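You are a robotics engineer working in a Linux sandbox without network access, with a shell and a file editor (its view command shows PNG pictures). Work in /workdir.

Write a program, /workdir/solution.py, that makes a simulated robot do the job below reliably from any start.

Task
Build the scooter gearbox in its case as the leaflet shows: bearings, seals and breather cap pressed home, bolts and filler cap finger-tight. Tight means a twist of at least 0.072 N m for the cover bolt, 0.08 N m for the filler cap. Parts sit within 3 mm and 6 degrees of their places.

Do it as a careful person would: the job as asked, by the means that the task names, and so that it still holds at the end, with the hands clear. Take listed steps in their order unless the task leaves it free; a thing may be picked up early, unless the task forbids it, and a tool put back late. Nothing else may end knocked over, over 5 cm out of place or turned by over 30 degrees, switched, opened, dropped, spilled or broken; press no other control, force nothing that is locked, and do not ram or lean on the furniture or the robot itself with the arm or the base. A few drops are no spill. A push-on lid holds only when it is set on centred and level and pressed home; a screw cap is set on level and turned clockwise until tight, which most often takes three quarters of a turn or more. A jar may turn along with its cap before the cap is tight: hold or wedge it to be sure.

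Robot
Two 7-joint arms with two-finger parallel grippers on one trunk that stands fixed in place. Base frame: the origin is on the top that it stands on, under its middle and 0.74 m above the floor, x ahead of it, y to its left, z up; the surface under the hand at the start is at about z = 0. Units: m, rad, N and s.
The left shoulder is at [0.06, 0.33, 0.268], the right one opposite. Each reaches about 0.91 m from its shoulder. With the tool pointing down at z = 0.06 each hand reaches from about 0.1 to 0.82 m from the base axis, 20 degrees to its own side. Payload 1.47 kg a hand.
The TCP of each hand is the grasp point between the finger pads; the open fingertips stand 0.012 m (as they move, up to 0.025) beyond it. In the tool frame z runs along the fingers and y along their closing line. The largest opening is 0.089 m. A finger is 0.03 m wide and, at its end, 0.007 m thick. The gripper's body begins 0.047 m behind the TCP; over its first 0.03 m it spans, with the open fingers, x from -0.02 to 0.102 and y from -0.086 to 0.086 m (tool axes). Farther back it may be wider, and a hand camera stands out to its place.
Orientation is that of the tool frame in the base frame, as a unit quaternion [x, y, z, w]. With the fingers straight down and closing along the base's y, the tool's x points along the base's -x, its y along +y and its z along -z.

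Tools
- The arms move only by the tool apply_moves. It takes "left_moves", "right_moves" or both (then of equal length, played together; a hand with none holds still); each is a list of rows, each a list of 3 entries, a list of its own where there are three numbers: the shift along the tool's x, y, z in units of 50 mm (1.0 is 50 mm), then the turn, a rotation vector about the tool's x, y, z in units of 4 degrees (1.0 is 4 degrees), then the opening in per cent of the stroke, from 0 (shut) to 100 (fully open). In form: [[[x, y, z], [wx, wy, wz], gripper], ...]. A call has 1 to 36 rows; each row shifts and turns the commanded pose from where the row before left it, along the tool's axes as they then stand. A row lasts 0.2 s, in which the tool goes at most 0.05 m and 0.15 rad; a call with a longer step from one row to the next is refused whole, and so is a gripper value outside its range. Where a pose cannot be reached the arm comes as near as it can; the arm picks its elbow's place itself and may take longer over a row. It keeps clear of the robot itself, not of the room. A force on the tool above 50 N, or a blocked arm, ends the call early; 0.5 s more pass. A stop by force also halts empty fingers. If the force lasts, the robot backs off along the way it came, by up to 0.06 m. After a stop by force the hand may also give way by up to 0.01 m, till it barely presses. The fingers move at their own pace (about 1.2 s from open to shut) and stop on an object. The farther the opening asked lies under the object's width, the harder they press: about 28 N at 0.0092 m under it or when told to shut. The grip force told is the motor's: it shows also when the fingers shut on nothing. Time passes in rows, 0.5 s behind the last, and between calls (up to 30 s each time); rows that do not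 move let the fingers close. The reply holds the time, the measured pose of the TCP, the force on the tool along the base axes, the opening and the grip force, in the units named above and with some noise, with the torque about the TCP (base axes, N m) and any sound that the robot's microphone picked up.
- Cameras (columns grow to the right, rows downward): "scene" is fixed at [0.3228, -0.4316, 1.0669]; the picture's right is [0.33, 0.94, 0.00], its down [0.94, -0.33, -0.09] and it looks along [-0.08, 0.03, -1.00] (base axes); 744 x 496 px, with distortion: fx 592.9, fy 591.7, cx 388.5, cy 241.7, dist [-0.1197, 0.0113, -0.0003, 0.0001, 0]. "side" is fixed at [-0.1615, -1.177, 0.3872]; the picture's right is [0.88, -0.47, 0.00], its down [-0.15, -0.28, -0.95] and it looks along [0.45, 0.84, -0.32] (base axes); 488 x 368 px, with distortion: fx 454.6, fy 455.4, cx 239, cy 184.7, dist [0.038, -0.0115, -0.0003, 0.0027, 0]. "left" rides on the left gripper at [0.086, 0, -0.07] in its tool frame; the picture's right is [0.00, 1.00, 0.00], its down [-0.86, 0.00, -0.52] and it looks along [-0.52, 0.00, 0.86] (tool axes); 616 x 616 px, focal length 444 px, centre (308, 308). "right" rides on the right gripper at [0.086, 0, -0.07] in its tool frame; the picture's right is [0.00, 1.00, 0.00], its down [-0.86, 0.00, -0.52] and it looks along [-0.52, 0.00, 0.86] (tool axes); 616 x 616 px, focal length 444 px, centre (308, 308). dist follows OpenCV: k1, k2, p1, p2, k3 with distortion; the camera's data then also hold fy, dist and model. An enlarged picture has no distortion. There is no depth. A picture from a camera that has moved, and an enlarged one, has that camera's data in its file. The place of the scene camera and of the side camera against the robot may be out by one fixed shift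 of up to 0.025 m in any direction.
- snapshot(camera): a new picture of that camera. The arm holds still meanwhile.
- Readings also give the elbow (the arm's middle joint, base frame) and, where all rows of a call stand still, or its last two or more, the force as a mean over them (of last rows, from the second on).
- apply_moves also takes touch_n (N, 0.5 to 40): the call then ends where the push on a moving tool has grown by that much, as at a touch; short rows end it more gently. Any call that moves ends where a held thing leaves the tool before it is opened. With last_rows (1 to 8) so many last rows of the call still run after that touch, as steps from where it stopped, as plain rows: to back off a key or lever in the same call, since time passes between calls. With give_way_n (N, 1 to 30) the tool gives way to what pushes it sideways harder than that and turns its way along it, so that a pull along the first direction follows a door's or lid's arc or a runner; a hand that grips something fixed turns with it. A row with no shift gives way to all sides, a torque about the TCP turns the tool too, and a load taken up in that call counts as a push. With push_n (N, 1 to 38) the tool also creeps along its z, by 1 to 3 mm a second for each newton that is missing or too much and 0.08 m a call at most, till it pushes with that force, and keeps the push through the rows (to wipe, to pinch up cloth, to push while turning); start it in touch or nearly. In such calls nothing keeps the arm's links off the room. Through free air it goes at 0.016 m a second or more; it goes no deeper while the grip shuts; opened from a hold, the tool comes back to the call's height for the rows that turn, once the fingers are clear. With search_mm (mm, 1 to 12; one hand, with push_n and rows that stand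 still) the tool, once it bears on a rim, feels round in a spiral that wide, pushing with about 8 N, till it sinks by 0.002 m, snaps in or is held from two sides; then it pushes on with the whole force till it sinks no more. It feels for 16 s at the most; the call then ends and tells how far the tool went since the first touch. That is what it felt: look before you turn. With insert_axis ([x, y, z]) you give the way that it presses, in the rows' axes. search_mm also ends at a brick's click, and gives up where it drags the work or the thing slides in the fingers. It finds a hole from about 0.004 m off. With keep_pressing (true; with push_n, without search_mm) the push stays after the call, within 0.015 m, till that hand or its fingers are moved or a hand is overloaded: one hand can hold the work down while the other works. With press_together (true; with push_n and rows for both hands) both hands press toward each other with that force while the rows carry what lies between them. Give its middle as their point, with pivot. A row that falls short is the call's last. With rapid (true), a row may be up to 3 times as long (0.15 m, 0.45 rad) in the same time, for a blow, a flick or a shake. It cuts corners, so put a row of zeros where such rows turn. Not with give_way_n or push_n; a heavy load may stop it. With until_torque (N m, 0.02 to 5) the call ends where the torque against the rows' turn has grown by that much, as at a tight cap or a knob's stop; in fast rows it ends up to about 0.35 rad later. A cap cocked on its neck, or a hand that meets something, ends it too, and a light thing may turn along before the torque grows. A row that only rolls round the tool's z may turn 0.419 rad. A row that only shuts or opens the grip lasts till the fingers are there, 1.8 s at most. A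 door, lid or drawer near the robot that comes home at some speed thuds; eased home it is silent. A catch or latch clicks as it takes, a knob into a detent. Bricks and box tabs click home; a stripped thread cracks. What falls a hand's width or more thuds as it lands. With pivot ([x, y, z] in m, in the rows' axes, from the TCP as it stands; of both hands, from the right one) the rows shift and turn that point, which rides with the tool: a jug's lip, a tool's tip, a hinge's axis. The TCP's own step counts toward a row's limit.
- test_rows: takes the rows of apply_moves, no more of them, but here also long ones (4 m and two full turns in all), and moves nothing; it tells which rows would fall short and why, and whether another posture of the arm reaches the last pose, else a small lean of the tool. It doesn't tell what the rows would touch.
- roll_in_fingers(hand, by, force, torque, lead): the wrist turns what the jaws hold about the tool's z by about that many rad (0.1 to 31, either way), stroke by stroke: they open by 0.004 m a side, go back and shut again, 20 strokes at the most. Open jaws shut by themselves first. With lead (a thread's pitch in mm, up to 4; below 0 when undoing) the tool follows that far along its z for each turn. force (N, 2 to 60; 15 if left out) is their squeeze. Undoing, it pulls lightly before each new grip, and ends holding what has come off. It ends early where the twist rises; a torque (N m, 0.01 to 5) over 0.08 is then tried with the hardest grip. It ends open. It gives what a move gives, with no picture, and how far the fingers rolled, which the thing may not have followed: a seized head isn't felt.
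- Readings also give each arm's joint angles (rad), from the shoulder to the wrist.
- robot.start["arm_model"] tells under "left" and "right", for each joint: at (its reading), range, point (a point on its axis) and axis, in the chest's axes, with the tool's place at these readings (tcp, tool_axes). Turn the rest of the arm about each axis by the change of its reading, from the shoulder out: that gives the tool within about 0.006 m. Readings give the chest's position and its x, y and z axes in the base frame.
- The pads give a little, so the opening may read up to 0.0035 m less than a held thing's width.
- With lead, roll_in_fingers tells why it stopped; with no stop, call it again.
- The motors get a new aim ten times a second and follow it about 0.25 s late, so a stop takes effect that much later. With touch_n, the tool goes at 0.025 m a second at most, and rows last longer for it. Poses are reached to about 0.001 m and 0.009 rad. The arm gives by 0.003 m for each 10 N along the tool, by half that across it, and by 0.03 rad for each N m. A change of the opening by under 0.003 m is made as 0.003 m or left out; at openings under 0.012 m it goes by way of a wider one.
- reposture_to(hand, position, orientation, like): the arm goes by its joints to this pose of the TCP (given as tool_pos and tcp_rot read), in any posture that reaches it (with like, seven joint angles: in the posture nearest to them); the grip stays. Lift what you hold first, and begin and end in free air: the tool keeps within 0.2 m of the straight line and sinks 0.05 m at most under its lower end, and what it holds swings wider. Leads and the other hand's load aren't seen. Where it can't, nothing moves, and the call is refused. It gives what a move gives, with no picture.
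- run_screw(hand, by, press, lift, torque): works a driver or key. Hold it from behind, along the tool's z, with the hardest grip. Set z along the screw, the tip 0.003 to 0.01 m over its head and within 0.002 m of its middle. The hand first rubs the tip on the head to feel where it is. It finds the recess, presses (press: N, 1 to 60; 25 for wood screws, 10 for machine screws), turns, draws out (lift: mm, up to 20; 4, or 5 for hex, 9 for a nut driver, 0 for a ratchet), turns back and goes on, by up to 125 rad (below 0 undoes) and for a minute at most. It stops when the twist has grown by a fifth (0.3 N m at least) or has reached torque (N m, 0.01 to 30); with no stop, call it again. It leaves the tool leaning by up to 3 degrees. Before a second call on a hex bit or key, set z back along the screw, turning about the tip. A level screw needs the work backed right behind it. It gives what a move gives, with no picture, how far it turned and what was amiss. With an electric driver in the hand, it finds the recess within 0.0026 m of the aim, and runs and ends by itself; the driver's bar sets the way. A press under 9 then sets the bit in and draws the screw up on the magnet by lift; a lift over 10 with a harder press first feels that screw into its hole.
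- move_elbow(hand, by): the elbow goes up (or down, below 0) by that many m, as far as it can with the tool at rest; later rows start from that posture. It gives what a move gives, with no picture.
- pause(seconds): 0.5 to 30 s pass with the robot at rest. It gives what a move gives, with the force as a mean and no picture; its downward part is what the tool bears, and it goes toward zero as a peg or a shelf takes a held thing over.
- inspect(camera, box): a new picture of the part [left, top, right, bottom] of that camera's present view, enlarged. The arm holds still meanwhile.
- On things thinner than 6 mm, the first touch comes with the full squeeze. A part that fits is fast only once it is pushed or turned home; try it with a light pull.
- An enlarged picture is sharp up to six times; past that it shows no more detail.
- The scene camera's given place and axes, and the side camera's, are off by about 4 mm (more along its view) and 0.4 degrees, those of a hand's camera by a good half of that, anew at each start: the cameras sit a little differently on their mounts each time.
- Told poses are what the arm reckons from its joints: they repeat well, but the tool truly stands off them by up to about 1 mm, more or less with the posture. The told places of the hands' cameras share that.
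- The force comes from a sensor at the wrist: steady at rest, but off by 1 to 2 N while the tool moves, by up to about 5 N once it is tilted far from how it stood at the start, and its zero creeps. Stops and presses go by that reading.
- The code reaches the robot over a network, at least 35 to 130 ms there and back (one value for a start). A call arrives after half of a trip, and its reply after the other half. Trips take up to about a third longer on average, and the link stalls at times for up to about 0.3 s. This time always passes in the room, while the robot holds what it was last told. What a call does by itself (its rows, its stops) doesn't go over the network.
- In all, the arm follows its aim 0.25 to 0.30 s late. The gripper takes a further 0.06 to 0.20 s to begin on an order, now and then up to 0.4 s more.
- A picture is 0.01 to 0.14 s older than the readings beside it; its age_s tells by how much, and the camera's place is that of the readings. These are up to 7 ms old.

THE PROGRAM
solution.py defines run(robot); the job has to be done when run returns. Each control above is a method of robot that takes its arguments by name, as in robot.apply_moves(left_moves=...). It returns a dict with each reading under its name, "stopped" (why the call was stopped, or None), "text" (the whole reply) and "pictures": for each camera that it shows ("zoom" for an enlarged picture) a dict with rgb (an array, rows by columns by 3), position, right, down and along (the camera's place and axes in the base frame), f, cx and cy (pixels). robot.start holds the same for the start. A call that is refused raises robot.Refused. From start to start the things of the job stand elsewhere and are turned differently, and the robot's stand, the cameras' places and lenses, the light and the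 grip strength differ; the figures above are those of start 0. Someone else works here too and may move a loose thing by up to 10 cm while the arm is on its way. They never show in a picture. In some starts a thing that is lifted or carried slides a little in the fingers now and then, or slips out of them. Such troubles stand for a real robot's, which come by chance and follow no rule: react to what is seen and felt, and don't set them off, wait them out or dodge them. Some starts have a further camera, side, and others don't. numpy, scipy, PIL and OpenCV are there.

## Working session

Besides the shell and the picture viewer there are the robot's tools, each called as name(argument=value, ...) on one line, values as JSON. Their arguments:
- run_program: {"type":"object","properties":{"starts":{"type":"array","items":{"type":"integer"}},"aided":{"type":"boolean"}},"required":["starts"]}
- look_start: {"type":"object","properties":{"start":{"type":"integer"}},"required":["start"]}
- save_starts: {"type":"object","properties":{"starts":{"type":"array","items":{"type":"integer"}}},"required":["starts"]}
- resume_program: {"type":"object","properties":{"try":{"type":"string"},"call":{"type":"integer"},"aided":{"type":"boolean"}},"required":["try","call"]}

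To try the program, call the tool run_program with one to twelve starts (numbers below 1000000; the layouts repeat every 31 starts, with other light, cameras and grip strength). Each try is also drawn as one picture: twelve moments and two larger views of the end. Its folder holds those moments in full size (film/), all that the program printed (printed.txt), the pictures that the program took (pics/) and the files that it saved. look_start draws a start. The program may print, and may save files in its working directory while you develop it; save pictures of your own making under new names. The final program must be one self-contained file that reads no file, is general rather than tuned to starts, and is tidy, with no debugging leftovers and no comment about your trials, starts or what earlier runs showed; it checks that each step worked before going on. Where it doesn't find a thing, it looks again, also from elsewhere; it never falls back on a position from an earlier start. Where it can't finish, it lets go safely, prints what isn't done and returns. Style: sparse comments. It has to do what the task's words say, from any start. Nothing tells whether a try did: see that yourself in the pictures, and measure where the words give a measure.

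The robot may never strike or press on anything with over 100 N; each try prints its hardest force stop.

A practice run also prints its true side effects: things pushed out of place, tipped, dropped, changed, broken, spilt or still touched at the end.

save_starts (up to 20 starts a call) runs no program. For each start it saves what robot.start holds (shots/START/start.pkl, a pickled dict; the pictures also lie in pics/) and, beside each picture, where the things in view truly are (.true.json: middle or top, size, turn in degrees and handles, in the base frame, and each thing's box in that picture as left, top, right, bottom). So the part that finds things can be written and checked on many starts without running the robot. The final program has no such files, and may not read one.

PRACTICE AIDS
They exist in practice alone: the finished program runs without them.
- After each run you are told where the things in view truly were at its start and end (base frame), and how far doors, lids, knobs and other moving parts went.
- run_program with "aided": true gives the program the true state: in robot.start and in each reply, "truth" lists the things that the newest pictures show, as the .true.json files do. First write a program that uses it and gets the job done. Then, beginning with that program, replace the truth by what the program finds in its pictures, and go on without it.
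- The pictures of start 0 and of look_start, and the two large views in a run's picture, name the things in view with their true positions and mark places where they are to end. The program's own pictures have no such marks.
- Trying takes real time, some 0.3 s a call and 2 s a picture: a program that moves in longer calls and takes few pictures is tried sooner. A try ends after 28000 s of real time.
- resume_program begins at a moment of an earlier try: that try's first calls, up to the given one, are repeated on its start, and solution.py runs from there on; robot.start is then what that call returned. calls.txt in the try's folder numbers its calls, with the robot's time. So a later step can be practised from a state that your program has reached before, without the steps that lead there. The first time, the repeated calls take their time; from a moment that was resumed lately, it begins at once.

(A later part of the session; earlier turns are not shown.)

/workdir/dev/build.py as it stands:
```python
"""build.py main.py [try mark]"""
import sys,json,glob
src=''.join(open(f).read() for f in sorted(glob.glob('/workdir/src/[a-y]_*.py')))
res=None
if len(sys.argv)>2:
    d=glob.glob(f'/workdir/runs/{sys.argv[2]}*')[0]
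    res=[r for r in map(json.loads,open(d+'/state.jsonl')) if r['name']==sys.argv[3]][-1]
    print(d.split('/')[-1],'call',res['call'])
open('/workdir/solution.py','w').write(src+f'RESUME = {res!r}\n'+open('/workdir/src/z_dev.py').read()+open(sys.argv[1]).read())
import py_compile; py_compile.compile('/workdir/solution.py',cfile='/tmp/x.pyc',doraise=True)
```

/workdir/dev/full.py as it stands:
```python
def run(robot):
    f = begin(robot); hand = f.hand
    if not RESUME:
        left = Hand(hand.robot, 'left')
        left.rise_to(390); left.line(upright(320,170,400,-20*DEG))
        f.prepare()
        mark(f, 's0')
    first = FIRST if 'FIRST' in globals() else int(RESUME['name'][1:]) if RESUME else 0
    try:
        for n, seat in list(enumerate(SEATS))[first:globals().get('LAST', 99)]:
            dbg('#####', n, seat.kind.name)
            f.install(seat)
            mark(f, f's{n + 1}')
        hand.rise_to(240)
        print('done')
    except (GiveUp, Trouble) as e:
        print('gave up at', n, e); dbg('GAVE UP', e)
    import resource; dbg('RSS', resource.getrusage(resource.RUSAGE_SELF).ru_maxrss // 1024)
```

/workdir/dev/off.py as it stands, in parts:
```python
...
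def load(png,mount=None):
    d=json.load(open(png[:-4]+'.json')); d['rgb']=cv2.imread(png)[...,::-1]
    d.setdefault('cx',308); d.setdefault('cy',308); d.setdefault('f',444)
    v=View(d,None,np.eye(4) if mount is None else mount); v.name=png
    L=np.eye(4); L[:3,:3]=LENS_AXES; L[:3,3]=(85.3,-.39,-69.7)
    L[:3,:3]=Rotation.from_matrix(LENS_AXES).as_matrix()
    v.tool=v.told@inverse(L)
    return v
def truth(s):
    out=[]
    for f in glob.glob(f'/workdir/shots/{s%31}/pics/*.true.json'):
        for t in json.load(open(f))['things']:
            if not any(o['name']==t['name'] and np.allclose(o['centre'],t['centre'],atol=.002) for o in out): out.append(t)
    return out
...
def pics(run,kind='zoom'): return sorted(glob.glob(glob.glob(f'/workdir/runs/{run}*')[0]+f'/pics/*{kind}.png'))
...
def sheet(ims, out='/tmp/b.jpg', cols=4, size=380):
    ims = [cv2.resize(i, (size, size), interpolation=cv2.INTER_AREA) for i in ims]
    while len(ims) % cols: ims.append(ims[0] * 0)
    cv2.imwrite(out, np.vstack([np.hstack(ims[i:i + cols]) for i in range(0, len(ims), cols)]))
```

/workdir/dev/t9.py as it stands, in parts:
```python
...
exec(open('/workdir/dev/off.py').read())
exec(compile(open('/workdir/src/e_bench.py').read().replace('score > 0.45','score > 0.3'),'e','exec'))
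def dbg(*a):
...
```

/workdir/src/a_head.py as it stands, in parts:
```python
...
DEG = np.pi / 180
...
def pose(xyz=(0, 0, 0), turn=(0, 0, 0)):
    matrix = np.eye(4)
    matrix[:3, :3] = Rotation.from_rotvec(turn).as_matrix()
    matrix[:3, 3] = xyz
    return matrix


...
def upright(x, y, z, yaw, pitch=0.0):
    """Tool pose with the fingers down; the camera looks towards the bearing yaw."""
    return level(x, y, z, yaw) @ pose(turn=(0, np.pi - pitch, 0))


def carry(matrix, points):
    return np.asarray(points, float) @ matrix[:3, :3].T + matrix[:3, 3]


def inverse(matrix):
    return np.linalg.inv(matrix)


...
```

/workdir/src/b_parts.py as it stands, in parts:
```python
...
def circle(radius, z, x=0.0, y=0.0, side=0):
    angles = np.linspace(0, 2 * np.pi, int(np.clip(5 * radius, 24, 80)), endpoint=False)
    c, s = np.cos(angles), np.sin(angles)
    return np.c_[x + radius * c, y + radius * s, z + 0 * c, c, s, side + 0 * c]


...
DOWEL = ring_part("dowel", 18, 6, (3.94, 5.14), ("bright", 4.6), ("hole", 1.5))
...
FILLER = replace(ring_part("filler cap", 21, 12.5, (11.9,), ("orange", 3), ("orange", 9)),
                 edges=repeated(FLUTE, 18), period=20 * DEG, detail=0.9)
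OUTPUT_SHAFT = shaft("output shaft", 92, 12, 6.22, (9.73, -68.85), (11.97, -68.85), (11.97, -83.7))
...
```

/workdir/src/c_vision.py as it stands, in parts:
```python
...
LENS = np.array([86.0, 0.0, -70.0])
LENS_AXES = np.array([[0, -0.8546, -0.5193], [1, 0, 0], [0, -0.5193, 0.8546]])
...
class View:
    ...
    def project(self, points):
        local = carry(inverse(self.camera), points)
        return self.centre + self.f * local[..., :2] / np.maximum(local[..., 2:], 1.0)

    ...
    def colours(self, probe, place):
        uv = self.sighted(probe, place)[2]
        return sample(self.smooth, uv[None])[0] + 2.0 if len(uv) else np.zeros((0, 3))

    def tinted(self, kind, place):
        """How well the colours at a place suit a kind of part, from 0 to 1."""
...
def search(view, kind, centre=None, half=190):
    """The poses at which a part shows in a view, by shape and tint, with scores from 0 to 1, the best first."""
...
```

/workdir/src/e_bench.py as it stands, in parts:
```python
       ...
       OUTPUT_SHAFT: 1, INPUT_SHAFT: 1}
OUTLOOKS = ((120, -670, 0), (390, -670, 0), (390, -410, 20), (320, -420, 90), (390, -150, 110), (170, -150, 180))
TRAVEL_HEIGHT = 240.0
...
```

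```bash
cd /workdir && python - <<'EOF'
exec(open('/workdir/dev/off.py').read())
ims=[]
for s,K in ((314,FILLER),(315,FILLER),(322,FILLER),(322,DOWEL),(322,OUTPUT_SHAFT),(324,OUTPUT_SHAFT)):
  for p in pics(f'031_start{s}')[:12]:
    v=load(p)
    for sc,pl in search(v,K)[:2]:
        if pl[1,3]>10: continue
        cs=[np.median(v.colours(pr,pl),0) for _,pr in K.probes]
        print(s,K.name,os.path.basename(p)[:3],pl[:2,3].round(),round(sc,2),round(v.tinted(K,pl),2),[np.log(c[:2]/c[1:]).round(2) for c in cs])
        if sc<0.75:
            u=v.project(pl[:3,3]).astype(int); ims.append(np.pad(v.rgb[...,::-1],((60,60),(60,60),(0,0)))[u[1]:u[1]+120,u[0]:u[0]+120])
sheet(ims,cols=7,size=240)
EOF
```

```text
314 filler cap 006 [ 244. -767.] 0.46 1.0 [array([0.6 , 0.83]), array([0.64, 0.83]), array([0.25, 0.21])]
314 filler cap 006 [ 250. -772.] 0.4 1.0 [array([0.59, 0.82]), array([0.59, 0.82]), array([0.24, 0.22])]
314 filler cap 010 [ 252. -771.] 0.52 1.0 [array([0.57, 0.65]), array([0.56, 0.66]), array([0.24, 0.2 ])]
314 filler cap 010 [ 259. -767.] 0.49 1.0 [array([0.56, 0.65]), array([0.6 , 0.71]), array([0.23, 0.23])]
315 filler cap 006 [ 245. -735.] 0.45 0.97 [array([0.66, 0.84]), array([0.72, 0.81]), array([0.31, 0.26])]
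315 filler cap 006 [ 251. -738.] 0.38 1.0 [array([0.67, 0.84]), array([0.67, 0.83]), array([0.3 , 0.26])]
315 filler cap 010 [ 254. -738.] 0.64 1.0 [array([0.64, 0.71]), array([0.64, 0.71]), array([0.3 , 0.25])]
322 filler cap 010 [ 312. -771.] 0.9 1.0 [array([0.64, 0.76]), array([0.63, 0.77]), array([0.29, 0.25])]
322 dowel 006 [ 233. -741.] 0.82 1.0 [array([0.1 , 0.08]), array([0.13, 0.07]), array([0.27, 0.23])]
322 dowel 010 [ 293. -728.] 0.88 1.0 [array([0.08, 0.05]), array([0.2 , 0.14]), array([0.28, 0.26])]
322 dowel 020 [  93. -378.] 0.37 0.44 [array([0.05, 0.02]), array([0.05, 0.02]), array([0.06, 0.02])]
322 dowel 020 [ 119. -332.] 0.33 0.39 [array([0.05, 0.02]), array([0.05, 0.02]), array([0.05, 0.02])]
322 dowel 025 [ 213. -234.] 0.71 0.74 [array([0.05, 0.02]), array([0.21, 0.16]), array([0.26, 0.25])]
322 dowel 031 [ 118. -327.] 0.31 0.41 [array([0.05, 0.02]), array([0.05, 0.01]), array([0.05, 0.02])]
322 output shaft 015 [ 485. -486.] 0.69 1.0 [array([0.09, 0.07]), array([0.09, 0.05]), array([0.27, 0.35])]
322 output shaft 019 [ 440. -429.] 0.33 0.93 [array([0.08, 0.05]), array([0.07, 0.05]), array([0.24, 0.25])]
324 output shaft 015 [ 425. -477.] 0.94 1.0 [array([0.09, 0.03]), array([0.1 , 0.05]), array([0.26, 0.32])]
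324 output shaft 015 [ 418. -418.] 0.3 0.76 [array([0.1 , 0.06]), array([0.1 , 0.05]), array([0.27, 0.21])]
324 output shaft 016 [ 405. -386.] 0.31 0.79 [array([0.09, 0.04]), array([0.1 , 0.04]), array([0.27, 0.24])]
324 output shaft 020 [ 427. -478.] 0.95 1.0 [array([0.08, 0.04]), array([0.1 , 0.05]), array([0.26, 0.31])]
324 output shaft 025 [ 244. -145.] 0.33 0.86 [array([0.06, 0.  ]), array([0.06, 0.  ]), array([0.26, 0.23])]
```

View /tmp/b.jpg

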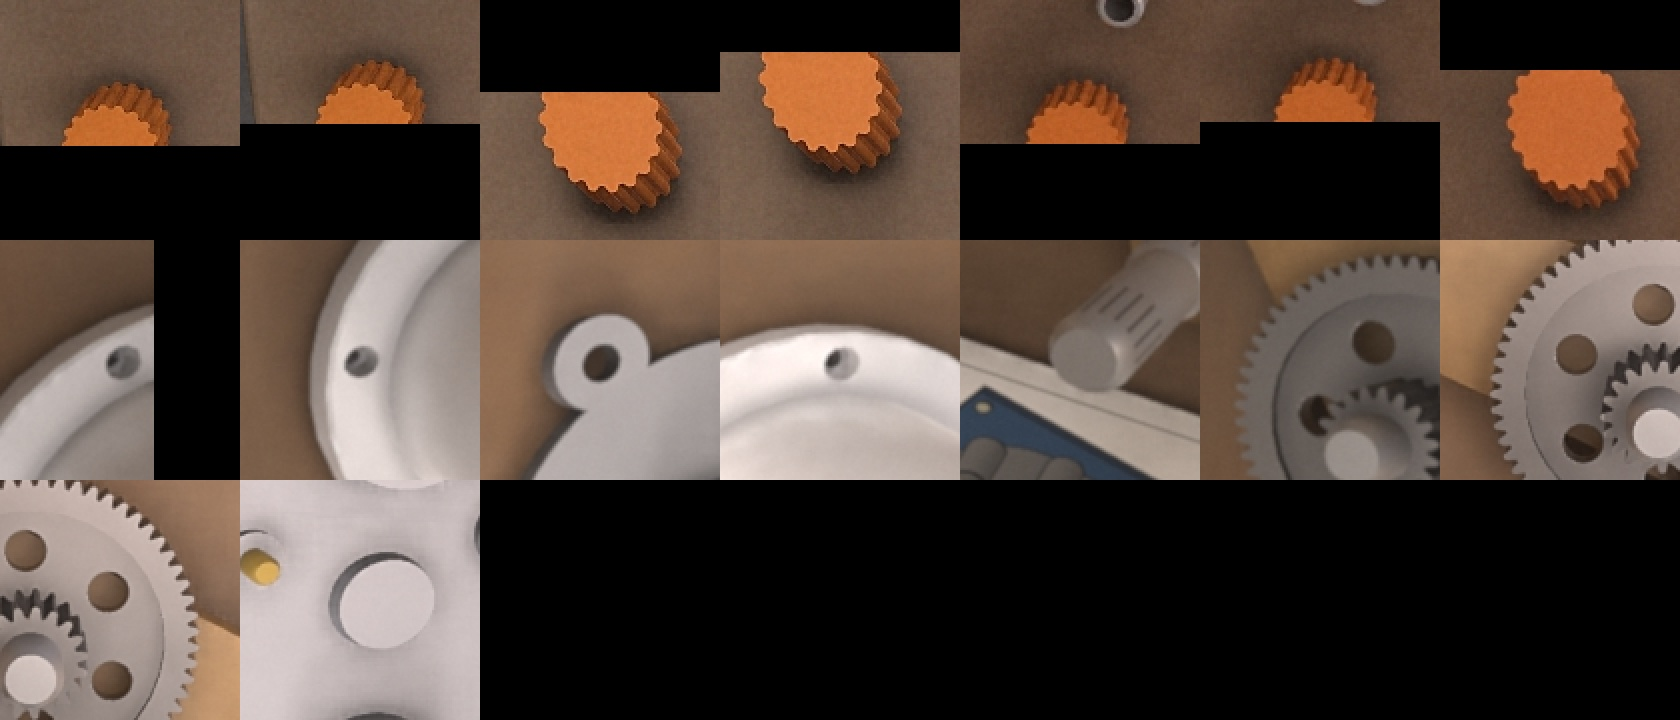

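```bash
cd /workdir && cat > dev/t13.py <<'EOF'
exec(open('/workdir/dev/off.py').read())
def cams(O):
    for x,y,yaw in O:
        yaw*=DEG; tool=upright(0,0,0,yaw,-15*DEG); lens=np.array([x-35*np.cos(yaw),y-35*np.sin(yaw),350]); tool=pose(lens-carry(tool,LENS))@tool
        L=np.eye(4); L[:3,:3]=LENS_AXES; L[:3,3]=LENS; yield tool@L
def cover(O,z,r):
    X,Y=np.meshgrid(np.arange(-150,650,2.),np.arange(-900,60,2.),indexing='ij'); n=0*X
    for C in cams(O):
        ok=True
        for dx,dy in ((r,0),(-r,0),(0,r),(0,-r)):
            l=carry(inverse(C),np.stack([X+dx,Y+dy,z+0*X],-1)); uv=308+444*l[...,:2]/l[...,2:]
            ok=ok&(uv[...,0]>2)&(uv[...,0]<614)&(uv[...,1]>2)&(uv[...,1]<388)
        n+=ok
    im=cv2.cvtColor((np.minimum(n,3)*70).astype(np.uint8),cv2.COLOR_GRAY2BGR)
    for s in range(31):
        for t in truth(s):
            c=1000*np.array(t['centre'])
            if c[1]<20 and (z>50)==('shaft' in t['name']): cv2.circle(im,(int((c[1]+900)/2),int((c[0]+150)/2)),2,(0,0,255),-1)
    return im
A=((120,-670,0),(390,-670,0),(390,-410,20),(320,-420,90),(390,-150,110),(170,-150,180))
B=eval(sys.argv[1])
cv2.imwrite('/tmp/b.jpg',np.vstack([np.hstack([cover(O,18,18),cover(O,90,12)]) for O in (A,B)]))
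EOF
python dev/t13.py "((100,-680,0),(255,-690,0),(410,-670,0),(400,-420,20),(320,-420,90),(400,-170,110),(170,-150,180))"
```

```text
(no output)
```

View /tmp/b.jpg

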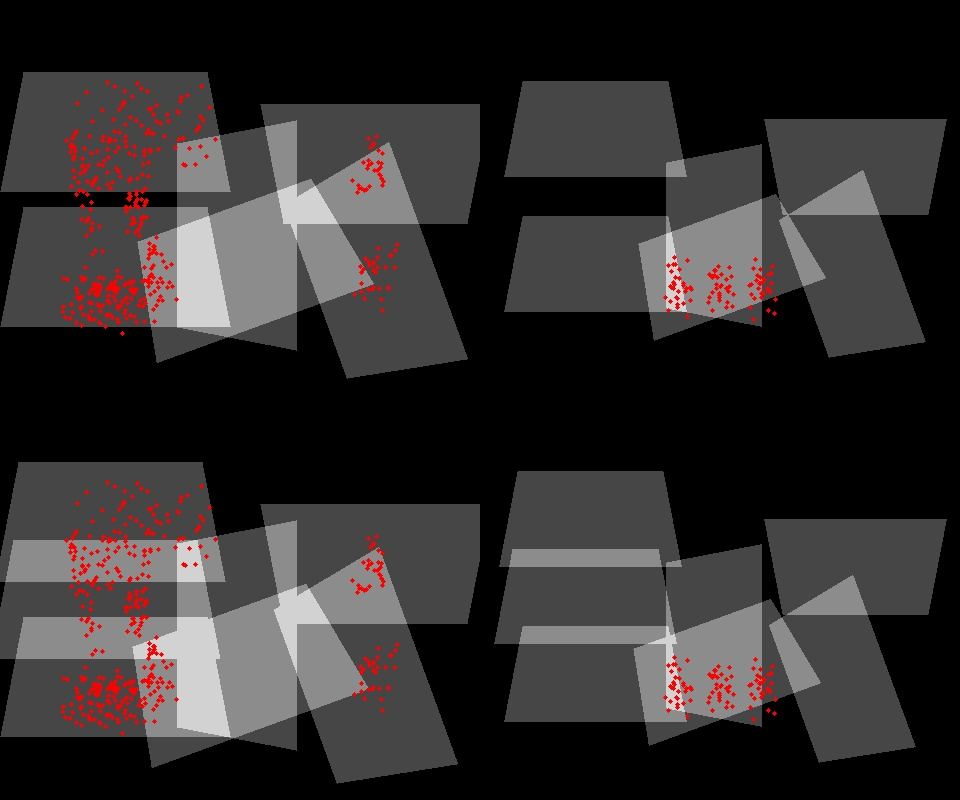

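```bash
cd /workdir && python - <<'EOF'
p='/workdir/src/e_bench.py'; s=open(p).read()
s=s.replace("OUTLOOKS = ((120, -670, 0), (390, -670, 0), (390, -410, 20), (320, -420, 90), (390, -150, 110), (170, -150, 180))",
"OUTLOOKS = ((100, -680, 0), (255, -690, 0), (410, -670, 0), (410, -410, 15), (320, -420, 90), (400, -160, 110),\n            (170, -150, 180))")
open(p,'w').write(s)
EOF
python dev/build.py dev/full.py && python - <<'EOF'
import ast,builtins
src=open('/workdir/solution.py').read(); t=ast.parse(src)
defined=set(dir(builtins))
for n in ast.walk(t):
    if isinstance(n,(ast.FunctionDef,ast.ClassDef)): defined.add(n.name)
    if isinstance(n,ast.Name) and isinstance(n.ctx,ast.Store): defined.add(n.id)
    if isinstance(n,ast.arg): defined.add(n.arg)
    if isinstance(n,ast.alias): defined.add((n.asname or n.name).split('.')[0])
    if isinstance(n,ast.ExceptHandler) and n.name: defined.add(n.name)
print({n.id for n in ast.walk(t) if isinstance(n,ast.Name) and n.id not in defined})
EOF
```

```text
{'FIRST'}
```

run_program(starts=[413,408,423,433,417,424,412,415,429,404,405,409], aided=true)

```text
start 413: the program ran to its end; ended at 808 s after 522 calls; force stops 0; side effects: none; picture: runs/032_start413/film.png
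truly, at the start (base frame, m): input shaft middle [0.432, -0.319, 0.047], turned -90.0 degrees; countershaft middle [0.432, -0.404, 0.032], turned -90.0 degrees; output shaft middle [0.433, -0.489, 0.052], turned -90.0 degrees; final gear middle [0.249, -0.617, 0.011], turned -102.0 degrees; thrust washer middle [0.355, -0.595, 0.015], turned -118.0 degrees; hollow dowel middle [0.151, -0.611, 0.009], turned -85.0 degrees; hollow dowel middle [0.189, -0.729, 0.009], turned -82.0 degrees; case gasket middle [0.39, -0.154, 0.013], turned -93.0 degrees; gearbox cover middle [0.211, -0.195, 0.009], turned -79.0 degrees; small ball bearing middle [0.065, -0.482, 0.005], turned -94.0 degrees; medium ball bearing middle [0.093, -0.587, 0.006], turned -112.0 degrees; large ball bearing middle [0.017, -0.626, 0.006], turned -94.0 degrees; cover bolt middle [0.417, -0.64, 0.018], turned -76.0 degrees; cover bolt middle [0.426, -0.675, 0.018], turned -76.0 degrees; cover bolt middle [0.435, -0.71, 0.018], turned -76.0 degrees; cover bolt middle [0.444, -0.745, 0.018], turned -76.0 degrees
truly, at the end (base frame, m): input shaft middle [0.24, -0.373, 0.059], turned -80.0 degrees; countershaft middle [0.369, -0.457, 0.026], turned -58.0 degrees; output shaft middle [0.24, -0.477, 0.066], turned -90.0 degrees; final gear middle [0.249, -0.617, 0.011], turned -102.0 degrees; thrust washer middle [0.355, -0.595, 0.015], turned -118.0 degrees; hollow dowel middle [0.151, -0.611, 0.009], turned -85.0 degrees; hollow dowel middle [0.189, -0.729, 0.009], turned -82.0 degrees; case gasket middle [0.39, -0.154, 0.013], turned -93.0 degrees; gearbox cover middle [0.211, -0.195, 0.009], turned -79.0 degrees; small ball bearing middle [0.24, -0.373, 0.021], turned -173.0 degrees; medium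 ball bearing middle [0.24, -0.423, 0.022], turned 48.0 degrees; large ball bearing middle [0.24, -0.477, 0.022], turned -85.0 degrees; cover bolt middle [0.412, -0.644, 0.018], turned -76.0 degrees; cover bolt middle [0.424, -0.677, 0.018], turned -77.0 degrees; cover bolt middle [0.435, -0.711, 0.018], turned -75.0 degrees; cover bolt middle [0.445, -0.746, 0.018], turned -76.0 degrees
the part slipped out of the fingers; starting over
the input shaft does not sit in its place; starting over
the part slipped out of the fingers; starting over
the countershaft is no longer where it was; starting over
the countershaft is no longer where it was; starting over
the countershaft is no longer where it was; starting over
the countershaft is no longer where it was; starting over
the countershaft is no longer where it was; starting over
gave up at 5 the countershaft could not be fitted

start 408: the program ran to its end; ended at 2057 s after 1174 calls; force stops 0; side effects: none; picture: runs/032_start408/film.png
truly, at the start (base frame, m): input shaft middle [0.41, -0.347, 0.047], turned -96.0 degrees; countershaft middle [0.401, -0.432, 0.032], turned -96.0 degrees; output shaft middle [0.393, -0.517, 0.052], turned -96.0 degrees; final gear middle [0.249, -0.641, 0.011], turned -70.0 degrees; thrust washer middle [0.349, -0.602, 0.015], turned -86.0 degrees; hollow dowel middle [0.213, -0.725, 0.009], turned -108.0 degrees; hollow dowel middle [0.286, -0.723, 0.009], turned -74.0 degrees; case gasket middle [0.361, -0.119, 0.013], turned -79.0 degrees; gearbox cover middle [0.18, -0.164, 0.009], turned -93.0 degrees; small ball bearing middle [0.023, -0.497, 0.005], turned -113.0 degrees; medium ball bearing middle [0.127, -0.682, 0.006], turned -116.0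 degrees; large ball bearing middle [0.054, -0.651, 0.006], turned -65.0 degrees; cover bolt middle [0.415, -0.602, 0.018], turned -89.0 degrees; cover bolt middle [0.415, -0.638, 0.018], turned -89.0 degrees; cover bolt middle [0.416, -0.674, 0.018], turned -89.0 degrees; cover bolt middle [0.417, -0.71, 0.018], turned -89.0 degrees
truly, at the end (base frame, m): input shaft middle [0.24, -0.373, 0.059], turned 64.0 degrees; countershaft middle [0.24, -0.423, 0.045], turned -120.0 degrees; output shaft middle [0.24, -0.477, 0.066], turned -126.0 degrees; final gear middle [0.24, -0.477, 0.054], turned -100.0 degrees; thrust washer middle [0.24, -0.423, 0.059], turned -85.0 degrees; hollow dowel middle [0.179, -0.475, 0.065], turned 107.0 degrees; hollow dowel middle [0.298, -0.413, 0.065], turned -6.0 degrees; case gasket middle [0.239, -0.432, 0.065], turned -90.0 degrees; gearbox cover middle [0.239, -0.431, 0.074], turned -90.0 degrees; small ball bearing middle [0.24, -0.373, 0.021], turned -164.0 degrees; medium ball bearing middle [0.24, -0.423, 0.022], turned -126.0 degrees; large ball bearing middle [0.24, -0.477, 0.022], turned -65.0 degrees; cover bolt middle [0.205, -0.343, 0.064], turned -62.0 degrees; cover bolt middle [0.195, -0.518, 0.064], turned -89.0 degrees; cover bolt middle [0.275, -0.343, 0.064], turned -10.0 degrees; cover bolt middle [0.285, -0.518, 0.064], turned -71.0 degrees
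the dowel is no longer where it was; starting over
done

start 423: the program ran to its end; ended at 2073 s after 1202 calls; force stops 0; side effects: none; picture: runs/032_start423/film.png
truly, at the start (base frame, m): input shaft middle [0.439, -0.358, 0.047], turned -116.0 degrees; countershaft middle [0.402, -0.435, 0.032], turned -116.0 degrees; output shaft middle [0.365, -0.511, 0.052], turned -116.0 degrees; final gear middle [0.265, -0.65, 0.011], turned -89.0 degrees; thrust washer middle [0.359, -0.601, 0.015], turned -82.0 degrees; hollow dowel middle [0.178, -0.614, 0.009], turned -112.0 degrees; hollow dowel middle [0.181, -0.736, 0.009], turned -91.0 degrees; case gasket middle [0.395, -0.177, 0.013], turned -89.0 degrees; gearbox cover middle [0.213, -0.134, 0.009], turned -99.0 degrees; small ball bearing middle [0.102, -0.501, 0.005], turned -117.0 degrees; medium ball bearing middle [0.032, -0.605, 0.006], turned -70.0 degrees; large ball bearing middle [0.056, -0.745, 0.006], turned -114.0 degrees; cover bolt middle [0.426, -0.635, 0.018], turned -78.0 degrees; cover bolt middle [0.433, -0.67, 0.018], turned -78.0 degrees; cover bolt middle [0.441, -0.706, 0.018], turned -78.0 degrees; cover bolt middle [0.448, -0.741, 0.018], turned -78.0 degrees
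truly, at the end (base frame, m): input shaft middle [0.24, -0.373, 0.059], turned 63.0 degrees; countershaft middle [0.24, -0.423, 0.045], turned -140.0 degrees; output shaft middle [0.24, -0.477, 0.066], turned -175.0 degrees; final gear middle [0.24, -0.477, 0.054], turned -119.0 degrees; thrust washer middle [0.24, -0.423, 0.059], turned -96.0 degrees; hollow dowel middle [0.298, -0.413, 0.065], turned -26.0 degrees; hollow dowel middle [0.179, -0.475, 0.065], turned -96.0 degrees; case gasket middle [0.239, -0.432, 0.065], turned -90.0 degrees; gearbox cover middle [0.239, -0.432, 0.074], turned -90.0 degrees; small ball bearing middle [0.24, -0.373, 0.021], turned 172.0 degrees; medium ball bearing middle [0.24, -0.423, 0.022], turned -61.0 degrees; large ball bearing middle [0.24, -0.477, 0.022], turned -114.0 degrees; cover bolt middle [0.195, -0.518, 0.064], turned -31.0 degrees; cover bolt middle [0.205, -0.343, 0.064], turned -1.0 degrees; cover bolt middle [0.285, -0.518, 0.064], turned -14.0 degrees; cover bolt middle [0.275, -0.343, 0.064], turned 111.0 degrees
done

start 433: the program ran to its end; ended at 374 s after 189 calls; force stops 0; side effects: none; picture: runs/032_start433/film.png
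truly, at the start (base frame, m): input shaft middle [0.399, -0.324, 0.047], turned -84.0 degrees; countershaft middle [0.408, -0.408, 0.032], turned -84.0 degrees; output shaft middle [0.417, -0.493, 0.052], turned -84.0 degrees; final gear middle [0.247, -0.643, 0.011], turned -86.0 degrees; thrust washer middle [0.379, -0.557, 0.015], turned -105.0 degrees; hollow dowel middle [0.098, -0.648, 0.009], turned -73.0 degrees; hollow dowel middle [0.384, -0.729, 0.009], turned -124.0 degrees; case gasket middle [0.35, -0.109, 0.013], turned -100.0 degrees; gearbox cover middle [0.126, -0.164, 0.009], turned -90.0 degrees; small ball bearing middle [0.11, -0.508, 0.005], turned -70.0 degrees; medium ball bearing middle [0.078, -0.594, 0.006], turned -109.0 degrees; large ball bearing middle [0.139, -0.758, 0.006], turned -92.0 degrees; cover bolt middle [0.428, -0.639, 0.018], turned -91.0 degrees; cover bolt middle [0.428, -0.675, 0.018], turned -91.0 degrees; cover bolt middle [0.427, -0.711, 0.018], turned -91.0 degrees; cover bolt middle [0.427, -0.747, 0.018], turned -91.0 degrees
truly, at the end (base frame, m): 
the part slipped out of the fingers; starting over
gave up at 0 the small bearing is nowhere to be seen

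start 417: the program ran to its end; ended at 2093 s after 1105 calls; force stops 0; side effects: none; picture: runs/032_start417/film.png
truly, at the start (base frame, m): input shaft middle [0.448, -0.309, 0.047], turned -97.0 degrees; countershaft middle [0.438, -0.393, 0.032], turned -97.0 degrees; output shaft middle [0.428, -0.478, 0.052], turned -97.0 degrees; final gear middle [0.287, -0.634, 0.011], turned -93.0 degrees; thrust washer middle [0.424, -0.584, 0.015], turned -54.0 degrees; hollow dowel middle [0.233, -0.734, 0.009], turned -83.0 degrees; hollow dowel middle [0.191, -0.753, 0.009], turned -86.0 degrees; case gasket middle [0.385, -0.129, 0.013], turned -94.0 degrees; gearbox cover middle [0.184, -0.14, 0.009], turned -65.0 degrees; small ball bearing middle [0.163, -0.487, 0.005], turned -95.0 degrees; medium ball bearing middle [0.09, -0.628, 0.006], turned -69.0 degrees; large ball bearing middle [0.092, -0.715, 0.006], turned -59.0 degrees; cover bolt middle [0.447, -0.65, 0.018], turned -84.0 degrees; cover bolt middle [0.451, -0.686, 0.018], turned -84.0 degrees; cover bolt middle [0.454, -0.722, 0.018], turned -84.0 degrees; cover bolt middle [0.458, -0.758, 0.018], turned -84.0 degrees
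truly, at the end (base frame, m): input shaft middle [0.29, -0.373, 0.059], turned -68.0 degrees; countershaft middle [0.29, -0.423, 0.045], turned 170.0 degrees; output shaft middle [0.29, -0.477, 0.066], turned -167.0 degrees; final gear middle [0.29, -0.477, 0.054], turned -130.0 degrees; thrust washer middle [0.29, -0.423, 0.059], turned -94.0 degrees; hollow dowel middle [0.348, -0.413, 0.065], turned 42.0 degrees; hollow dowel middle [0.229, -0.475, 0.065], turned 179.0 degrees; case gasket middle [0.289, -0.432, 0.065], turned -90.0 degrees; gearbox cover middle [0.289, -0.432, 0.074], turned -90.0 degrees; small ball bearing middle [0.29, -0.373, 0.021], turned -174.0 degrees; medium ball bearing middle [0.29, -0.423, 0.022], turned -79.0 degrees; large ball bearing middle [0.29, -0.477, 0.022], turned -59.0 degrees; cover bolt middle [0.245, -0.518, 0.064], turned -89.0 degrees; cover bolt middle [0.325, -0.343, 0.064], turned -10.0 degrees; cover bolt middle [0.335, -0.518, 0.064], turned -73.0 degrees; cover bolt middle [0.255, -0.343, 0.064], turned 33.0 degrees
done

start 424: the program ran to its end; ended at 2015 s after 1089 calls; force stops 0; side effects: none; picture: runs/032_start424/film.png
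truly, at the start (base frame, m): input shaft middle [0.465, -0.36, 0.047], turned -97.0 degrees; countershaft middle [0.455, -0.444, 0.032], turned -97.0 degrees; output shaft middle [0.445, -0.529, 0.052], turned -97.0 degrees; final gear middle [0.315, -0.63, 0.011], turned -100.0 degrees; thrust washer middle [0.403, -0.601, 0.015], turned -93.0 degrees; hollow dowel middle [0.207, -0.625, 0.009], turned -102.0 degrees; hollow dowel middle [0.243, -0.639, 0.009], turned -82.0 degrees; case gasket middle [0.47, -0.136, 0.013], turned -96.0 degrees; gearbox cover middle [0.22, -0.135, 0.009], turned -125.0 degrees; small ball bearing middle [0.142, -0.499, 0.005], turned -98.0 degrees; medium ball bearing middle [0.097, -0.58, 0.006], turned -99.0 degrees; large ball bearing middle [0.222, -0.757, 0.006], turned -115.0 degrees; cover bolt middle [0.463, -0.615, 0.018], turned -76.0 degrees; cover bolt middle [0.471, -0.65, 0.018], turned -76.0 degrees; cover bolt middle [0.48, -0.685, 0.018], turned -76.0 degrees; cover bolt middle [0.489, -0.72, 0.018], turned -76.0 degrees
truly, at the end (base frame, m): input shaft middle [0.29, -0.373, 0.059], turned 62.0 degrees; countershaft middle [0.29, -0.423, 0.045], turned -120.0 degrees; output shaft middle [0.29, -0.477, 0.066], turned -125.0 degrees; final gear middle [0.29, -0.477, 0.054], turned -138.0 degrees; thrust washer middle [0.29, -0.423, 0.059], turned -82.0 degrees; hollow dowel middle [0.229, -0.475, 0.065], turned 153.0 degrees; hollow dowel middle [0.348, -0.413, 0.065], turned -26.0 degrees; case gasket middle [0.289, -0.432, 0.065], turned -90.0 degrees; gearbox cover middle [0.289, -0.431, 0.074], turned -90.0 degrees; small ball bearing middle [0.29, -0.373, 0.021], turned -168.0 degrees; medium ball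 bearing middle [0.29, -0.423, 0.022], turned -110.0 degrees; large ball bearing middle [0.29, -0.477, 0.022], turned -175.0 degrees; cover bolt middle [0.325, -0.343, 0.064], turned 43.0 degrees; cover bolt middle [0.335, -0.518, 0.064], turned 108.0 degrees; cover bolt middle [0.245, -0.518, 0.064], turned -18.0 degrees; cover bolt middle [0.255, -0.343, 0.064], turned -6.0 degrees
done

start 412: the program ran to its end; ended at 2139 s after 1098 calls; force stops 1, the hardest at 50 N; side effects: none; picture: runs/032_start412/film.png
truly, at the start (base frame, m): input shaft middle [0.444, -0.337, 0.047], turned -90.0 degrees; countershaft middle [0.445, -0.422, 0.032], turned -90.0 degrees; output shaft middle [0.445, -0.507, 0.052], turned -90.0 degrees; final gear middle [0.3, -0.619, 0.011], turned -102.0 degrees; thrust washer middle [0.399, -0.598, 0.015], turned -83.0 degrees; hollow dowel middle [0.211, -0.641, 0.009], turned -95.0 degrees; hollow dowel middle [0.196, -0.739, 0.009], turned -59.0 degrees; case gasket middle [0.384, -0.112, 0.013], turned -88.0 degrees; gearbox cover middle [0.174, -0.143, 0.009], turned -54.0 degrees; small ball bearing middle [0.181, -0.529, 0.005], turned -101.0 degrees; medium ball bearing middle [0.074, -0.544, 0.006], turned -120.0 degrees; large ball bearing middle [0.13, -0.679, 0.006], turned -89.0 degrees; cover bolt middle [0.482, -0.631, 0.018], turned -80.0 degrees; cover bolt middle [0.489, -0.666, 0.018], turned -80.0 degrees; cover bolt middle [0.495, -0.702, 0.018], turned -80.0 degrees; cover bolt middle [0.501, -0.737, 0.018], turned -80.0 degrees
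truly, at the end (base frame, m): input shaft middle [0.29, -0.373, 0.059], turned -1.0 degrees; countershaft middle [0.29, -0.423, 0.045], turned -122.0 degrees; output shaft middle [0.29, -0.477, 0.066], turned 180.0 degrees; final gear middle [0.29, -0.477, 0.054], turned -139.0 degrees; thrust washer middle [0.29, -0.423, 0.059], turned -102.0 degrees; hollow dowel middle [0.348, -0.413, 0.065], turned -20.0 degrees; hollow dowel middle [0.229, -0.475, 0.065], turned -164.0 degrees; case gasket middle [0.289, -0.432, 0.065], turned -90.0 degrees; gearbox cover middle [0.289, -0.432, 0.074], turned -90.0 degrees; small ball bearing middle [0.29, -0.373, 0.021], turned 118.0 degrees; medium ball bearing middle [0.29, -0.423, 0.022], turned 12.0 degrees; large ball bearing middle [0.29, -0.477, 0.022], turned -99.0 degrees; cover bolt middle [0.245, -0.518, 0.064], turned -90.0 degrees; cover bolt middle [0.325, -0.343, 0.064], turned 111.0 degrees; cover bolt middle [0.335, -0.518, 0.064], turned -12.0 degrees; cover bolt middle [0.255, -0.343, 0.064], turned -1.0 degrees
done

start 415: the program ran to its end; ended at 2100 s after 1170 calls; force stops 0; side effects: none; picture: runs/032_start415/film.png
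truly, at the start (base frame, m): input shaft middle [0.427, -0.325, 0.047], turned -70.0 degrees; countershaft middle [0.455, -0.405, 0.032], turned -70.0 degrees; output shaft middle [0.483, -0.486, 0.052], turned -70.0 degrees; final gear middle [0.312, -0.645, 0.011], turned -82.0 degrees; thrust washer middle [0.405, -0.594, 0.015], turned -88.0 degrees; hollow dowel middle [0.293, -0.728, 0.009], turned -90.0 degrees; hollow dowel middle [0.231, -0.741, 0.009], turned -90.0 degrees; case gasket middle [0.424, -0.123, 0.013], turned -99.0 degrees; gearbox cover middle [0.144, -0.16, 0.009], turned -79.0 degrees; small ball bearing middle [0.227, -0.61, 0.005], turned -64.0 degrees; medium ball bearing middle [0.078, -0.566, 0.006], turned -56.0 degrees; large ball bearing middle [0.122, -0.693, 0.006], turned -123.0 degrees; cover bolt middle [0.457, -0.61, 0.018], turned -90.0 degrees; cover bolt middle [0.456, -0.646, 0.018], turned -90.0 degrees; cover bolt middle [0.456, -0.682, 0.018], turned -90.0 degrees; cover bolt middle [0.456, -0.718, 0.018], turned -90.0 degrees
truly, at the end (base frame, m): input shaft middle [0.29, -0.373, 0.059], turned 19.0 degrees; countershaft middle [0.29, -0.423, 0.045], turned -90.0 degrees; output shaft middle [0.29, -0.477, 0.066], turned -71.0 degrees; final gear middle [0.29, -0.476, 0.054], turned -120.0 degrees; thrust washer middle [0.29, -0.423, 0.059], turned -98.0 degrees; hollow dowel middle [0.348, -0.413, 0.065], turned -16.0 degrees; hollow dowel middle [0.229, -0.475, 0.065], turned 175.0 degrees; case gasket middle [0.289, -0.431, 0.065], turned -90.0 degrees; gearbox cover middle [0.289, -0.431, 0.074], turned -90.0 degrees; small ball bearing middle [0.29, -0.373, 0.021], turned 89.0 degrees; medium ball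 bearing middle [0.29, -0.423, 0.022], turned 52.0 degrees; large ball bearing middle [0.29, -0.477, 0.022], turned -134.0 degrees; cover bolt middle [0.325, -0.343, 0.064], turned -19.0 degrees; cover bolt middle [0.245, -0.518, 0.064], turned -78.0 degrees; cover bolt middle [0.335, -0.518, 0.064], turned -76.0 degrees; cover bolt middle [0.255, -0.343, 0.064], turned -68.0 degrees
the medium bearing is no longer where it was; starting over
the part slipped out of the fingers; starting over
the fingers met something beside the output seal; starting over
the fingers met something beside the output seal; starting over
the fingers met something beside the output seal; starting over
the fingers met something beside the output seal; starting over
the fingers met something beside the output seal; starting over
gave up at 16 the output seal could not be fitted

start 429: the program ran to its end; ended at 2307 s after 1365 calls; force stops 1, the hardest at 50 N; side effects: none; picture: runs/032_start429/film.png
truly, at the start (base frame, m): input shaft middle [0.476, -0.311, 0.047], turned -98.0 degrees; countershaft middle [0.464, -0.396, 0.032], turned -98.0 degrees; output shaft middle [0.452, -0.48, 0.052], turned -98.0 degrees; final gear middle [0.287, -0.617, 0.011], turned -76.0 degrees; thrust washer middle [0.425, -0.565, 0.015], turned -71.0 degrees; hollow dowel middle [0.22, -0.716, 0.009], turned -84.0 degrees; hollow dowel middle [0.269, -0.72, 0.009], turned -92.0 degrees; case gasket middle [0.446, -0.171, 0.013], turned -90.0 degrees; gearbox cover middle [0.175, -0.173, 0.009], turned -87.0 degrees; small ball bearing middle [0.153, -0.599, 0.005], turned -94.0 degrees; medium ball bearing middle [0.153, -0.67, 0.006], turned -58.0 degrees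; large ball bearing middle [0.144, -0.751, 0.006], turned -116.0 degrees; cover bolt middle [0.468, -0.663, 0.018], turned -81.0 degrees; cover bolt middle [0.473, -0.698, 0.018], turned -81.0 degrees; cover bolt middle [0.479, -0.734, 0.018], turned -81.0 degrees; cover bolt middle [0.485, -0.769, 0.018], turned -81.0 degrees
truly, at the end (base frame, m): input shaft middle [0.29, -0.373, 0.059], turned -87.0 degrees; countershaft middle [0.29, -0.423, 0.045], turned -110.0 degrees; output shaft middle [0.29, -0.477, 0.066], turned -125.0 degrees; final gear middle [0.29, -0.477, 0.054], turned -109.0 degrees; thrust washer middle [0.29, -0.423, 0.059], turned -83.0 degrees; hollow dowel middle [0.348, -0.413, 0.065], turned 2.0 degrees; hollow dowel middle [0.229, -0.475, 0.065], turned 163.0 degrees; case gasket middle [0.289, -0.432, 0.065], turned -90.0 degrees; gearbox cover middle [0.289, -0.432, 0.074], turned -90.0 degrees; small ball bearing middle [0.29, -0.373, 0.021], turned 66.0 degrees; medium ball bearing middle [0.29, -0.423, 0.022], turned -78.0 degrees; large ball bearing middle [0.29, -0.477, 0.022], turned -125.0 degrees; cover bolt middle [0.255, -0.343, 0.064], turned 114.0 degrees; cover bolt middle [0.325, -0.343, 0.064], turned 43.0 degrees; cover bolt middle [0.335, -0.518, 0.064], turned 107.0 degrees; cover bolt middle [0.245, -0.518, 0.064], turned -17.0 degrees
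the bolt hangs askew in the fingers; starting over
done

start 404: the program ran to its end; ended at 597 s after 408 calls; force stops 0; side effects: none; picture: runs/032_start404/film.png
truly, at the start (base frame, m): input shaft middle [0.447, -0.351, 0.047], turned -98.0 degrees; countershaft middle [0.435, -0.435, 0.032], turned -98.0 degrees; output shaft middle [0.423, -0.519, 0.052], turned -98.0 degrees; final gear middle [0.32, -0.622, 0.011], turned -81.0 degrees; thrust washer middle [0.422, -0.604, 0.015], turned -97.0 degrees; hollow dowel middle [0.211, -0.712, 0.009], turned -81.0 degrees; hollow dowel middle [0.303, -0.702, 0.009], turned -112.0 degrees; case gasket middle [0.438, -0.191, 0.013], turned -89.0 degrees; gearbox cover middle [0.222, -0.161, 0.009], turned -57.0 degrees; small ball bearing middle [0.173, -0.603, 0.005], turned -121.0 degrees; medium ball bearing middle [0.108, -0.604, 0.006], turned -60.0 degrees; large ball bearing middle [0.147, -0.731, 0.006], turned -123.0 degrees; cover bolt middle [0.481, -0.64, 0.018], turned -83.0 degrees; cover bolt middle [0.485, -0.676, 0.018], turned -83.0 degrees; cover bolt middle [0.489, -0.712, 0.018], turned -83.0 degrees; cover bolt middle [0.493, -0.748, 0.018], turned -83.0 degrees
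truly, at the end (base frame, m): input shaft middle [0.29, -0.373, 0.059], turned 49.0 degrees; countershaft middle [0.293, -0.425, 0.049], turned 157.0 degrees; output shaft middle [0.29, -0.477, 0.066], turned -158.0 degrees; final gear middle [0.32, -0.622, 0.011], turned -81.0 degrees; thrust washer middle [0.422, -0.604, 0.015], turned -97.0 degrees; hollow dowel middle [0.211, -0.712, 0.009], turned -81.0 degrees; hollow dowel middle [0.303, -0.702, 0.009], turned -112.0 degrees; case gasket middle [0.438, -0.191, 0.013], turned -89.0 degrees; gearbox cover middle [0.222, -0.161, 0.009], turned -57.0 degrees; small ball bearing middle [0.29, -0.373, 0.021], turned 38.0 degrees; medium ball bearing middle [0.29, -0.423, 0.022], turned -64.0 degrees; large ball bearing middle [0.29, -0.477, 0.022], turned -134.0 degrees; cover bolt middle [0.481, -0.64, 0.018], turned -83.0 degrees; cover bolt middle [0.485, -0.676, 0.018], turned -83.0 degrees; cover bolt middle [0.489, -0.712, 0.018], turned -83.0 degrees; cover bolt middle [0.493, -0.748, 0.018], turned -83.0 degrees
the part slipped out of the fingers; starting over
gave up at 5 the countershaft is nowhere to be seen

start 405: the program ran to its end; ended at 2007 s after 1074 calls; force stops 0; side effects: none; picture: runs/032_start405/film.png
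truly, at the start (base frame, m): input shaft middle [0.431, -0.323, 0.047], turned -94.0 degrees; countershaft middle [0.426, -0.408, 0.032], turned -94.0 degrees; output shaft middle [0.421, -0.493, 0.052], turned -94.0 degrees; final gear middle [0.282, -0.614, 0.011], turned -94.0 degrees; thrust washer middle [0.38, -0.594, 0.015], turned -106.0 degrees; hollow dowel middle [0.351, -0.709, 0.009], turned -114.0 degrees; hollow dowel middle [0.199, -0.616, 0.009], turned -100.0 degrees; case gasket middle [0.425, -0.153, 0.013], turned -99.0 degrees; gearbox cover middle [0.231, -0.172, 0.009], turned -77.0 degrees; small ball bearing middle [0.144, -0.549, 0.005], turned -109.0 degrees; medium ball bearing middle [0.18, -0.696, 0.006], turned -82.0 degrees; large ball bearing middle [0.122, -0.65, 0.006], turned -89.0 degrees; cover bolt middle [0.493, -0.612, 0.018], turned -101.0 degrees; cover bolt middle [0.486, -0.647, 0.018], turned -101.0 degrees; cover bolt middle [0.479, -0.682, 0.018], turned -101.0 degrees; cover bolt middle [0.472, -0.718, 0.018], turned -101.0 degrees
truly, at the end (base frame, m): input shaft middle [0.29, -0.373, 0.059], turned -4.0 degrees; countershaft middle [0.29, -0.423, 0.045], turned -170.0 degrees; output shaft middle [0.29, -0.477, 0.066], turned -164.0 degrees; final gear middle [0.29, -0.477, 0.054], turned -131.0 degrees; thrust washer middle [0.29, -0.423, 0.059], turned -83.0 degrees; hollow dowel middle [0.229, -0.475, 0.065], turned -169.0 degrees; hollow dowel middle [0.348, -0.413, 0.065], turned -24.0 degrees; case gasket middle [0.289, -0.432, 0.065], turned -90.0 degrees; gearbox cover middle [0.289, -0.432, 0.074], turned -90.0 degrees; small ball bearing middle [0.29, -0.373, 0.021], turned 53.0 degrees;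 medium ball bearing middle [0.29, -0.423, 0.022], turned -101.0 degrees; large ball bearing middle [0.29, -0.477, 0.022], turned -99.0 degrees; cover bolt middle [0.325, -0.343, 0.064], turned -116.0 degrees; cover bolt middle [0.245, -0.518, 0.064], turned -28.0 degrees; cover bolt middle [0.255, -0.343, 0.064], turned -63.0 degrees; cover bolt middle [0.335, -0.518, 0.064], turned -72.0 degrees
done

start 409: the program ran to its end; ended at 492 s after 260 calls; force stops 0; side effects: none; picture: runs/032_start409/film.png
truly, at the start (base frame, m): input shaft middle [0.416, -0.34, 0.047], turned -76.0 degrees; countershaft middle [0.437, -0.423, 0.032], turned -76.0 degrees; output shaft middle [0.458, -0.505, 0.052], turned -76.0 degrees; final gear middle [0.285, -0.608, 0.011], turned -93.0 degrees; thrust washer middle [0.467, -0.593, 0.015], turned -82.0 degrees; hollow dowel middle [0.255, -0.717, 0.009], turned -68.0 degrees; hollow dowel middle [0.226, -0.679, 0.009], turned -62.0 degrees; case gasket middle [0.428, -0.163, 0.013], turned -95.0 degrees; gearbox cover middle [0.227, -0.181, 0.009], turned -81.0 degrees; small ball bearing middle [0.178, -0.51, 0.005], turned -81.0 degrees; medium ball bearing middle [0.144, -0.664, 0.006], turned -104.0 degrees; large ball bearing middle [0.182, -0.735, 0.006], turned -109.0 degrees; cover bolt middle [0.463, -0.665, 0.018], turned -91.0 degrees; cover bolt middle [0.462, -0.701, 0.018], turned -91.0 degrees; cover bolt middle [0.462, -0.737, 0.018], turned -91.0 degrees; cover bolt middle [0.461, -0.773, 0.018], turned -91.0 degrees
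truly, at the end (base frame, m): 
the part slipped out of the fingers; starting over
the fingers met something beside the small bearing; starting over
the fingers met something beside the small bearing; starting over
the fingers met something beside the small bearing; starting over
the fingers met something beside the small bearing; starting over
the fingers met something beside the small bearing; starting over
gave up at 0 the small bearing could not be fitted
```

```bash
cd /workdir && for s in 413 433 415 404 409; do echo "== $s"; grep -B3 "TROUBLE the part slipped" runs/032_start$s/log.txt | sed -E 's/ +/ /g' | cut -c1-260; done; grep -h RSS runs/032_*/log.txt | tr '\n' ' '; echo; for s in 413 408 423 433 417 424 412 415 429 404 405 409; do echo -n "$s: "; grep -c "   wide" runs/032_start$s/log.txt; done
```

```text
== 413
110 repost -> t=187 p=[ 457.5 -563. 396.4] yaw=88.6 tilt=[ 51.3 -15.6] F=[-2.9 -0.8 0.7] T=[ 0.13 -0.09 0.31] o=34.8/28
111 repost -> t=188 p=[ 436. -568.6 358.2] yaw=83.1 tilt=[ 46.5 -19.3] F=[-2.7 -0.9 0.5] T=[ 0.14 -0.18 0.31] o=33.6/0
112 repost -> t=189 p=[ 436. -568.4 358. ] yaw=83.2 tilt=[ 46.4 -19.3] F=[-2.4 -0.4 0.5] T=[ 0.1 -0.19 0.24] o=0.0/18 STOP stopped (right hand): the held thing left the tool; the commanded pose is now the measured one || heard: thud
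 TROUBLE the part slipped out of the fingers
--
337 reposture_to REFUSED it found no way there; nothing moved
338 repost -> t=509 p=[ 442.7 -396.1 390.6] yaw=111.0 tilt=[43.1 16.7] F=[-1.8 -0.4 -4.2] T=[ 0.04 -0.15 0.04] o=14.4/28
339 repost -> t=511 p=[ 466.7 -423.8 435.7] yaw=109.9 tilt=[48.3 14. ] F=[-2.5 -0.9 -0.5] T=[ 0.12 -0.3 0.1 ] o=0.0/23 STOP stopped (right hand): the held thing left the tool; the commanded pose is now the measured one || heard: thud
 TROUBLE the part slipped out of the fingers
== 433
66 apply_ r5 d=[ 0. 0. -186.2] w=[0. 0. 0.] g=0.0 -> t=121 p=[ 109.2 -507.7 240.6] yaw=-19.8 tilt=[ 0.1 -0. ] F=[-0.3 0. -0.5] T=[-0.03 -0.02 -0.01] o=31.3/27
67 apply_ r1 d=[-17.7 -24.7 0. ] w=[0. 0. 0.] g=0.0 -> t=122 p=[ 118.4 -537.2 240. ] yaw=-19.9 tilt=[0. 0.1] F=[-0.4 0.3 -0.3] T=[-0.04 -0.04 -0.01] o=31.3/28
68 repost -> t=124 p=[ 192.8 -499.4 240. ] yaw=-45.8 tilt=[ 0.1 -0.2] F=[-0.5 -0.1 0.1] T=[-0.04 -0.05 -0.02] o=0.0/20 STOP stopped (right hand): the held thing left the tool; the commanded pose is now the measured one
 TROUBLE the part slipped out of the fingers
== 415
 ref [ 0.03 -0.03 19.75] [ 0.21 -0.01 19.75] [ 0.27 -0.01 19.68] [-0.1 -0.09] 0.97 0.98
975 apply_ r6 d=[ 0. 0. -25.] w=[0. 0. 0.] g=0.0 -> t=1870 p=[ 403.1 -751.3 53.4] yaw=129.9 tilt=[0. 0.1] F=[ 0.3 -0.4 -1. ] T=[0.07 0.03 0.02] o=32.0/28
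976 apply_ r5 d=[ 0. 0. -186.6] w=[0. 0. 0.] g=0.0 -> t=1872 p=[ 402.2 -751.3 239.3] yaw=129.9 tilt=[0. 0.1] F=[ 0.3 -0.2 -1.1] T=[0.04 0.03 0.01] o=0.0/16 STOP stopped in row 5 (right hand): the held thing left the tool; the commanded pose is now the measured
 TROUBLE the part slipped out of the fingers
== 404
287 snapsh
 locate [-0.39 -0.1 -0.49] -0.09 0.66
288 apply_ r8 d=[-0.1 0.4 90.5] w=[-0. 0.3 0. ] g=0.0 touch_n=6 -> t=381 p=[ 289.6 -422.6 139.8] yaw=89.9 tilt=[ 0.2 -0. ] F=[-0.1 0.8 0.6] T=[-0.12 -0.02 0. ] o=0.0/22 STOP stopped in row 5 (right hand): the held thing left the tool; the commanded pose is now
 TROUBLE the part slipped out of the fingers
== 409
70 repost -> t=130 p=[ 477.5 -445.2 450.8] yaw=114.5 tilt=[53.3 10.9] F=[1.7 0.6 0.5] T=[-0.11 0.21 0. ] o=31.2/28
71 repost -> t=131 p=[ 454.3 -405. 411.9] yaw=112.3 tilt=[46.7 16.4] F=[1.3 0.1 0.7] T=[-0.11 0.24 0.04] o=31.2/28
72 repost -> t=132 p=[ 411.2 -388.6 352.5] yaw=107.5 tilt=[35.5 15.9] F=[1.1 0.1 0.8] T=[-0.08 0.22 0.03] o=0.0/22 STOP stopped (right hand): the held thing left the tool; the commanded pose is now the measured one || heard: thud
 TROUBLE the part slipped out of the fingers
   RSS 210    RSS 212    RSS 210    RSS 211    RSS 210    RSS 211    RSS 210    RSS 210    RSS 210    RSS 211    RSS 210    RSS 210 
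413: 2
408: 1
423: 2
433: 0
417: 1
424: 1
412: 4
415: 2
429: 2
404: 1
405: 1
409: 0
```

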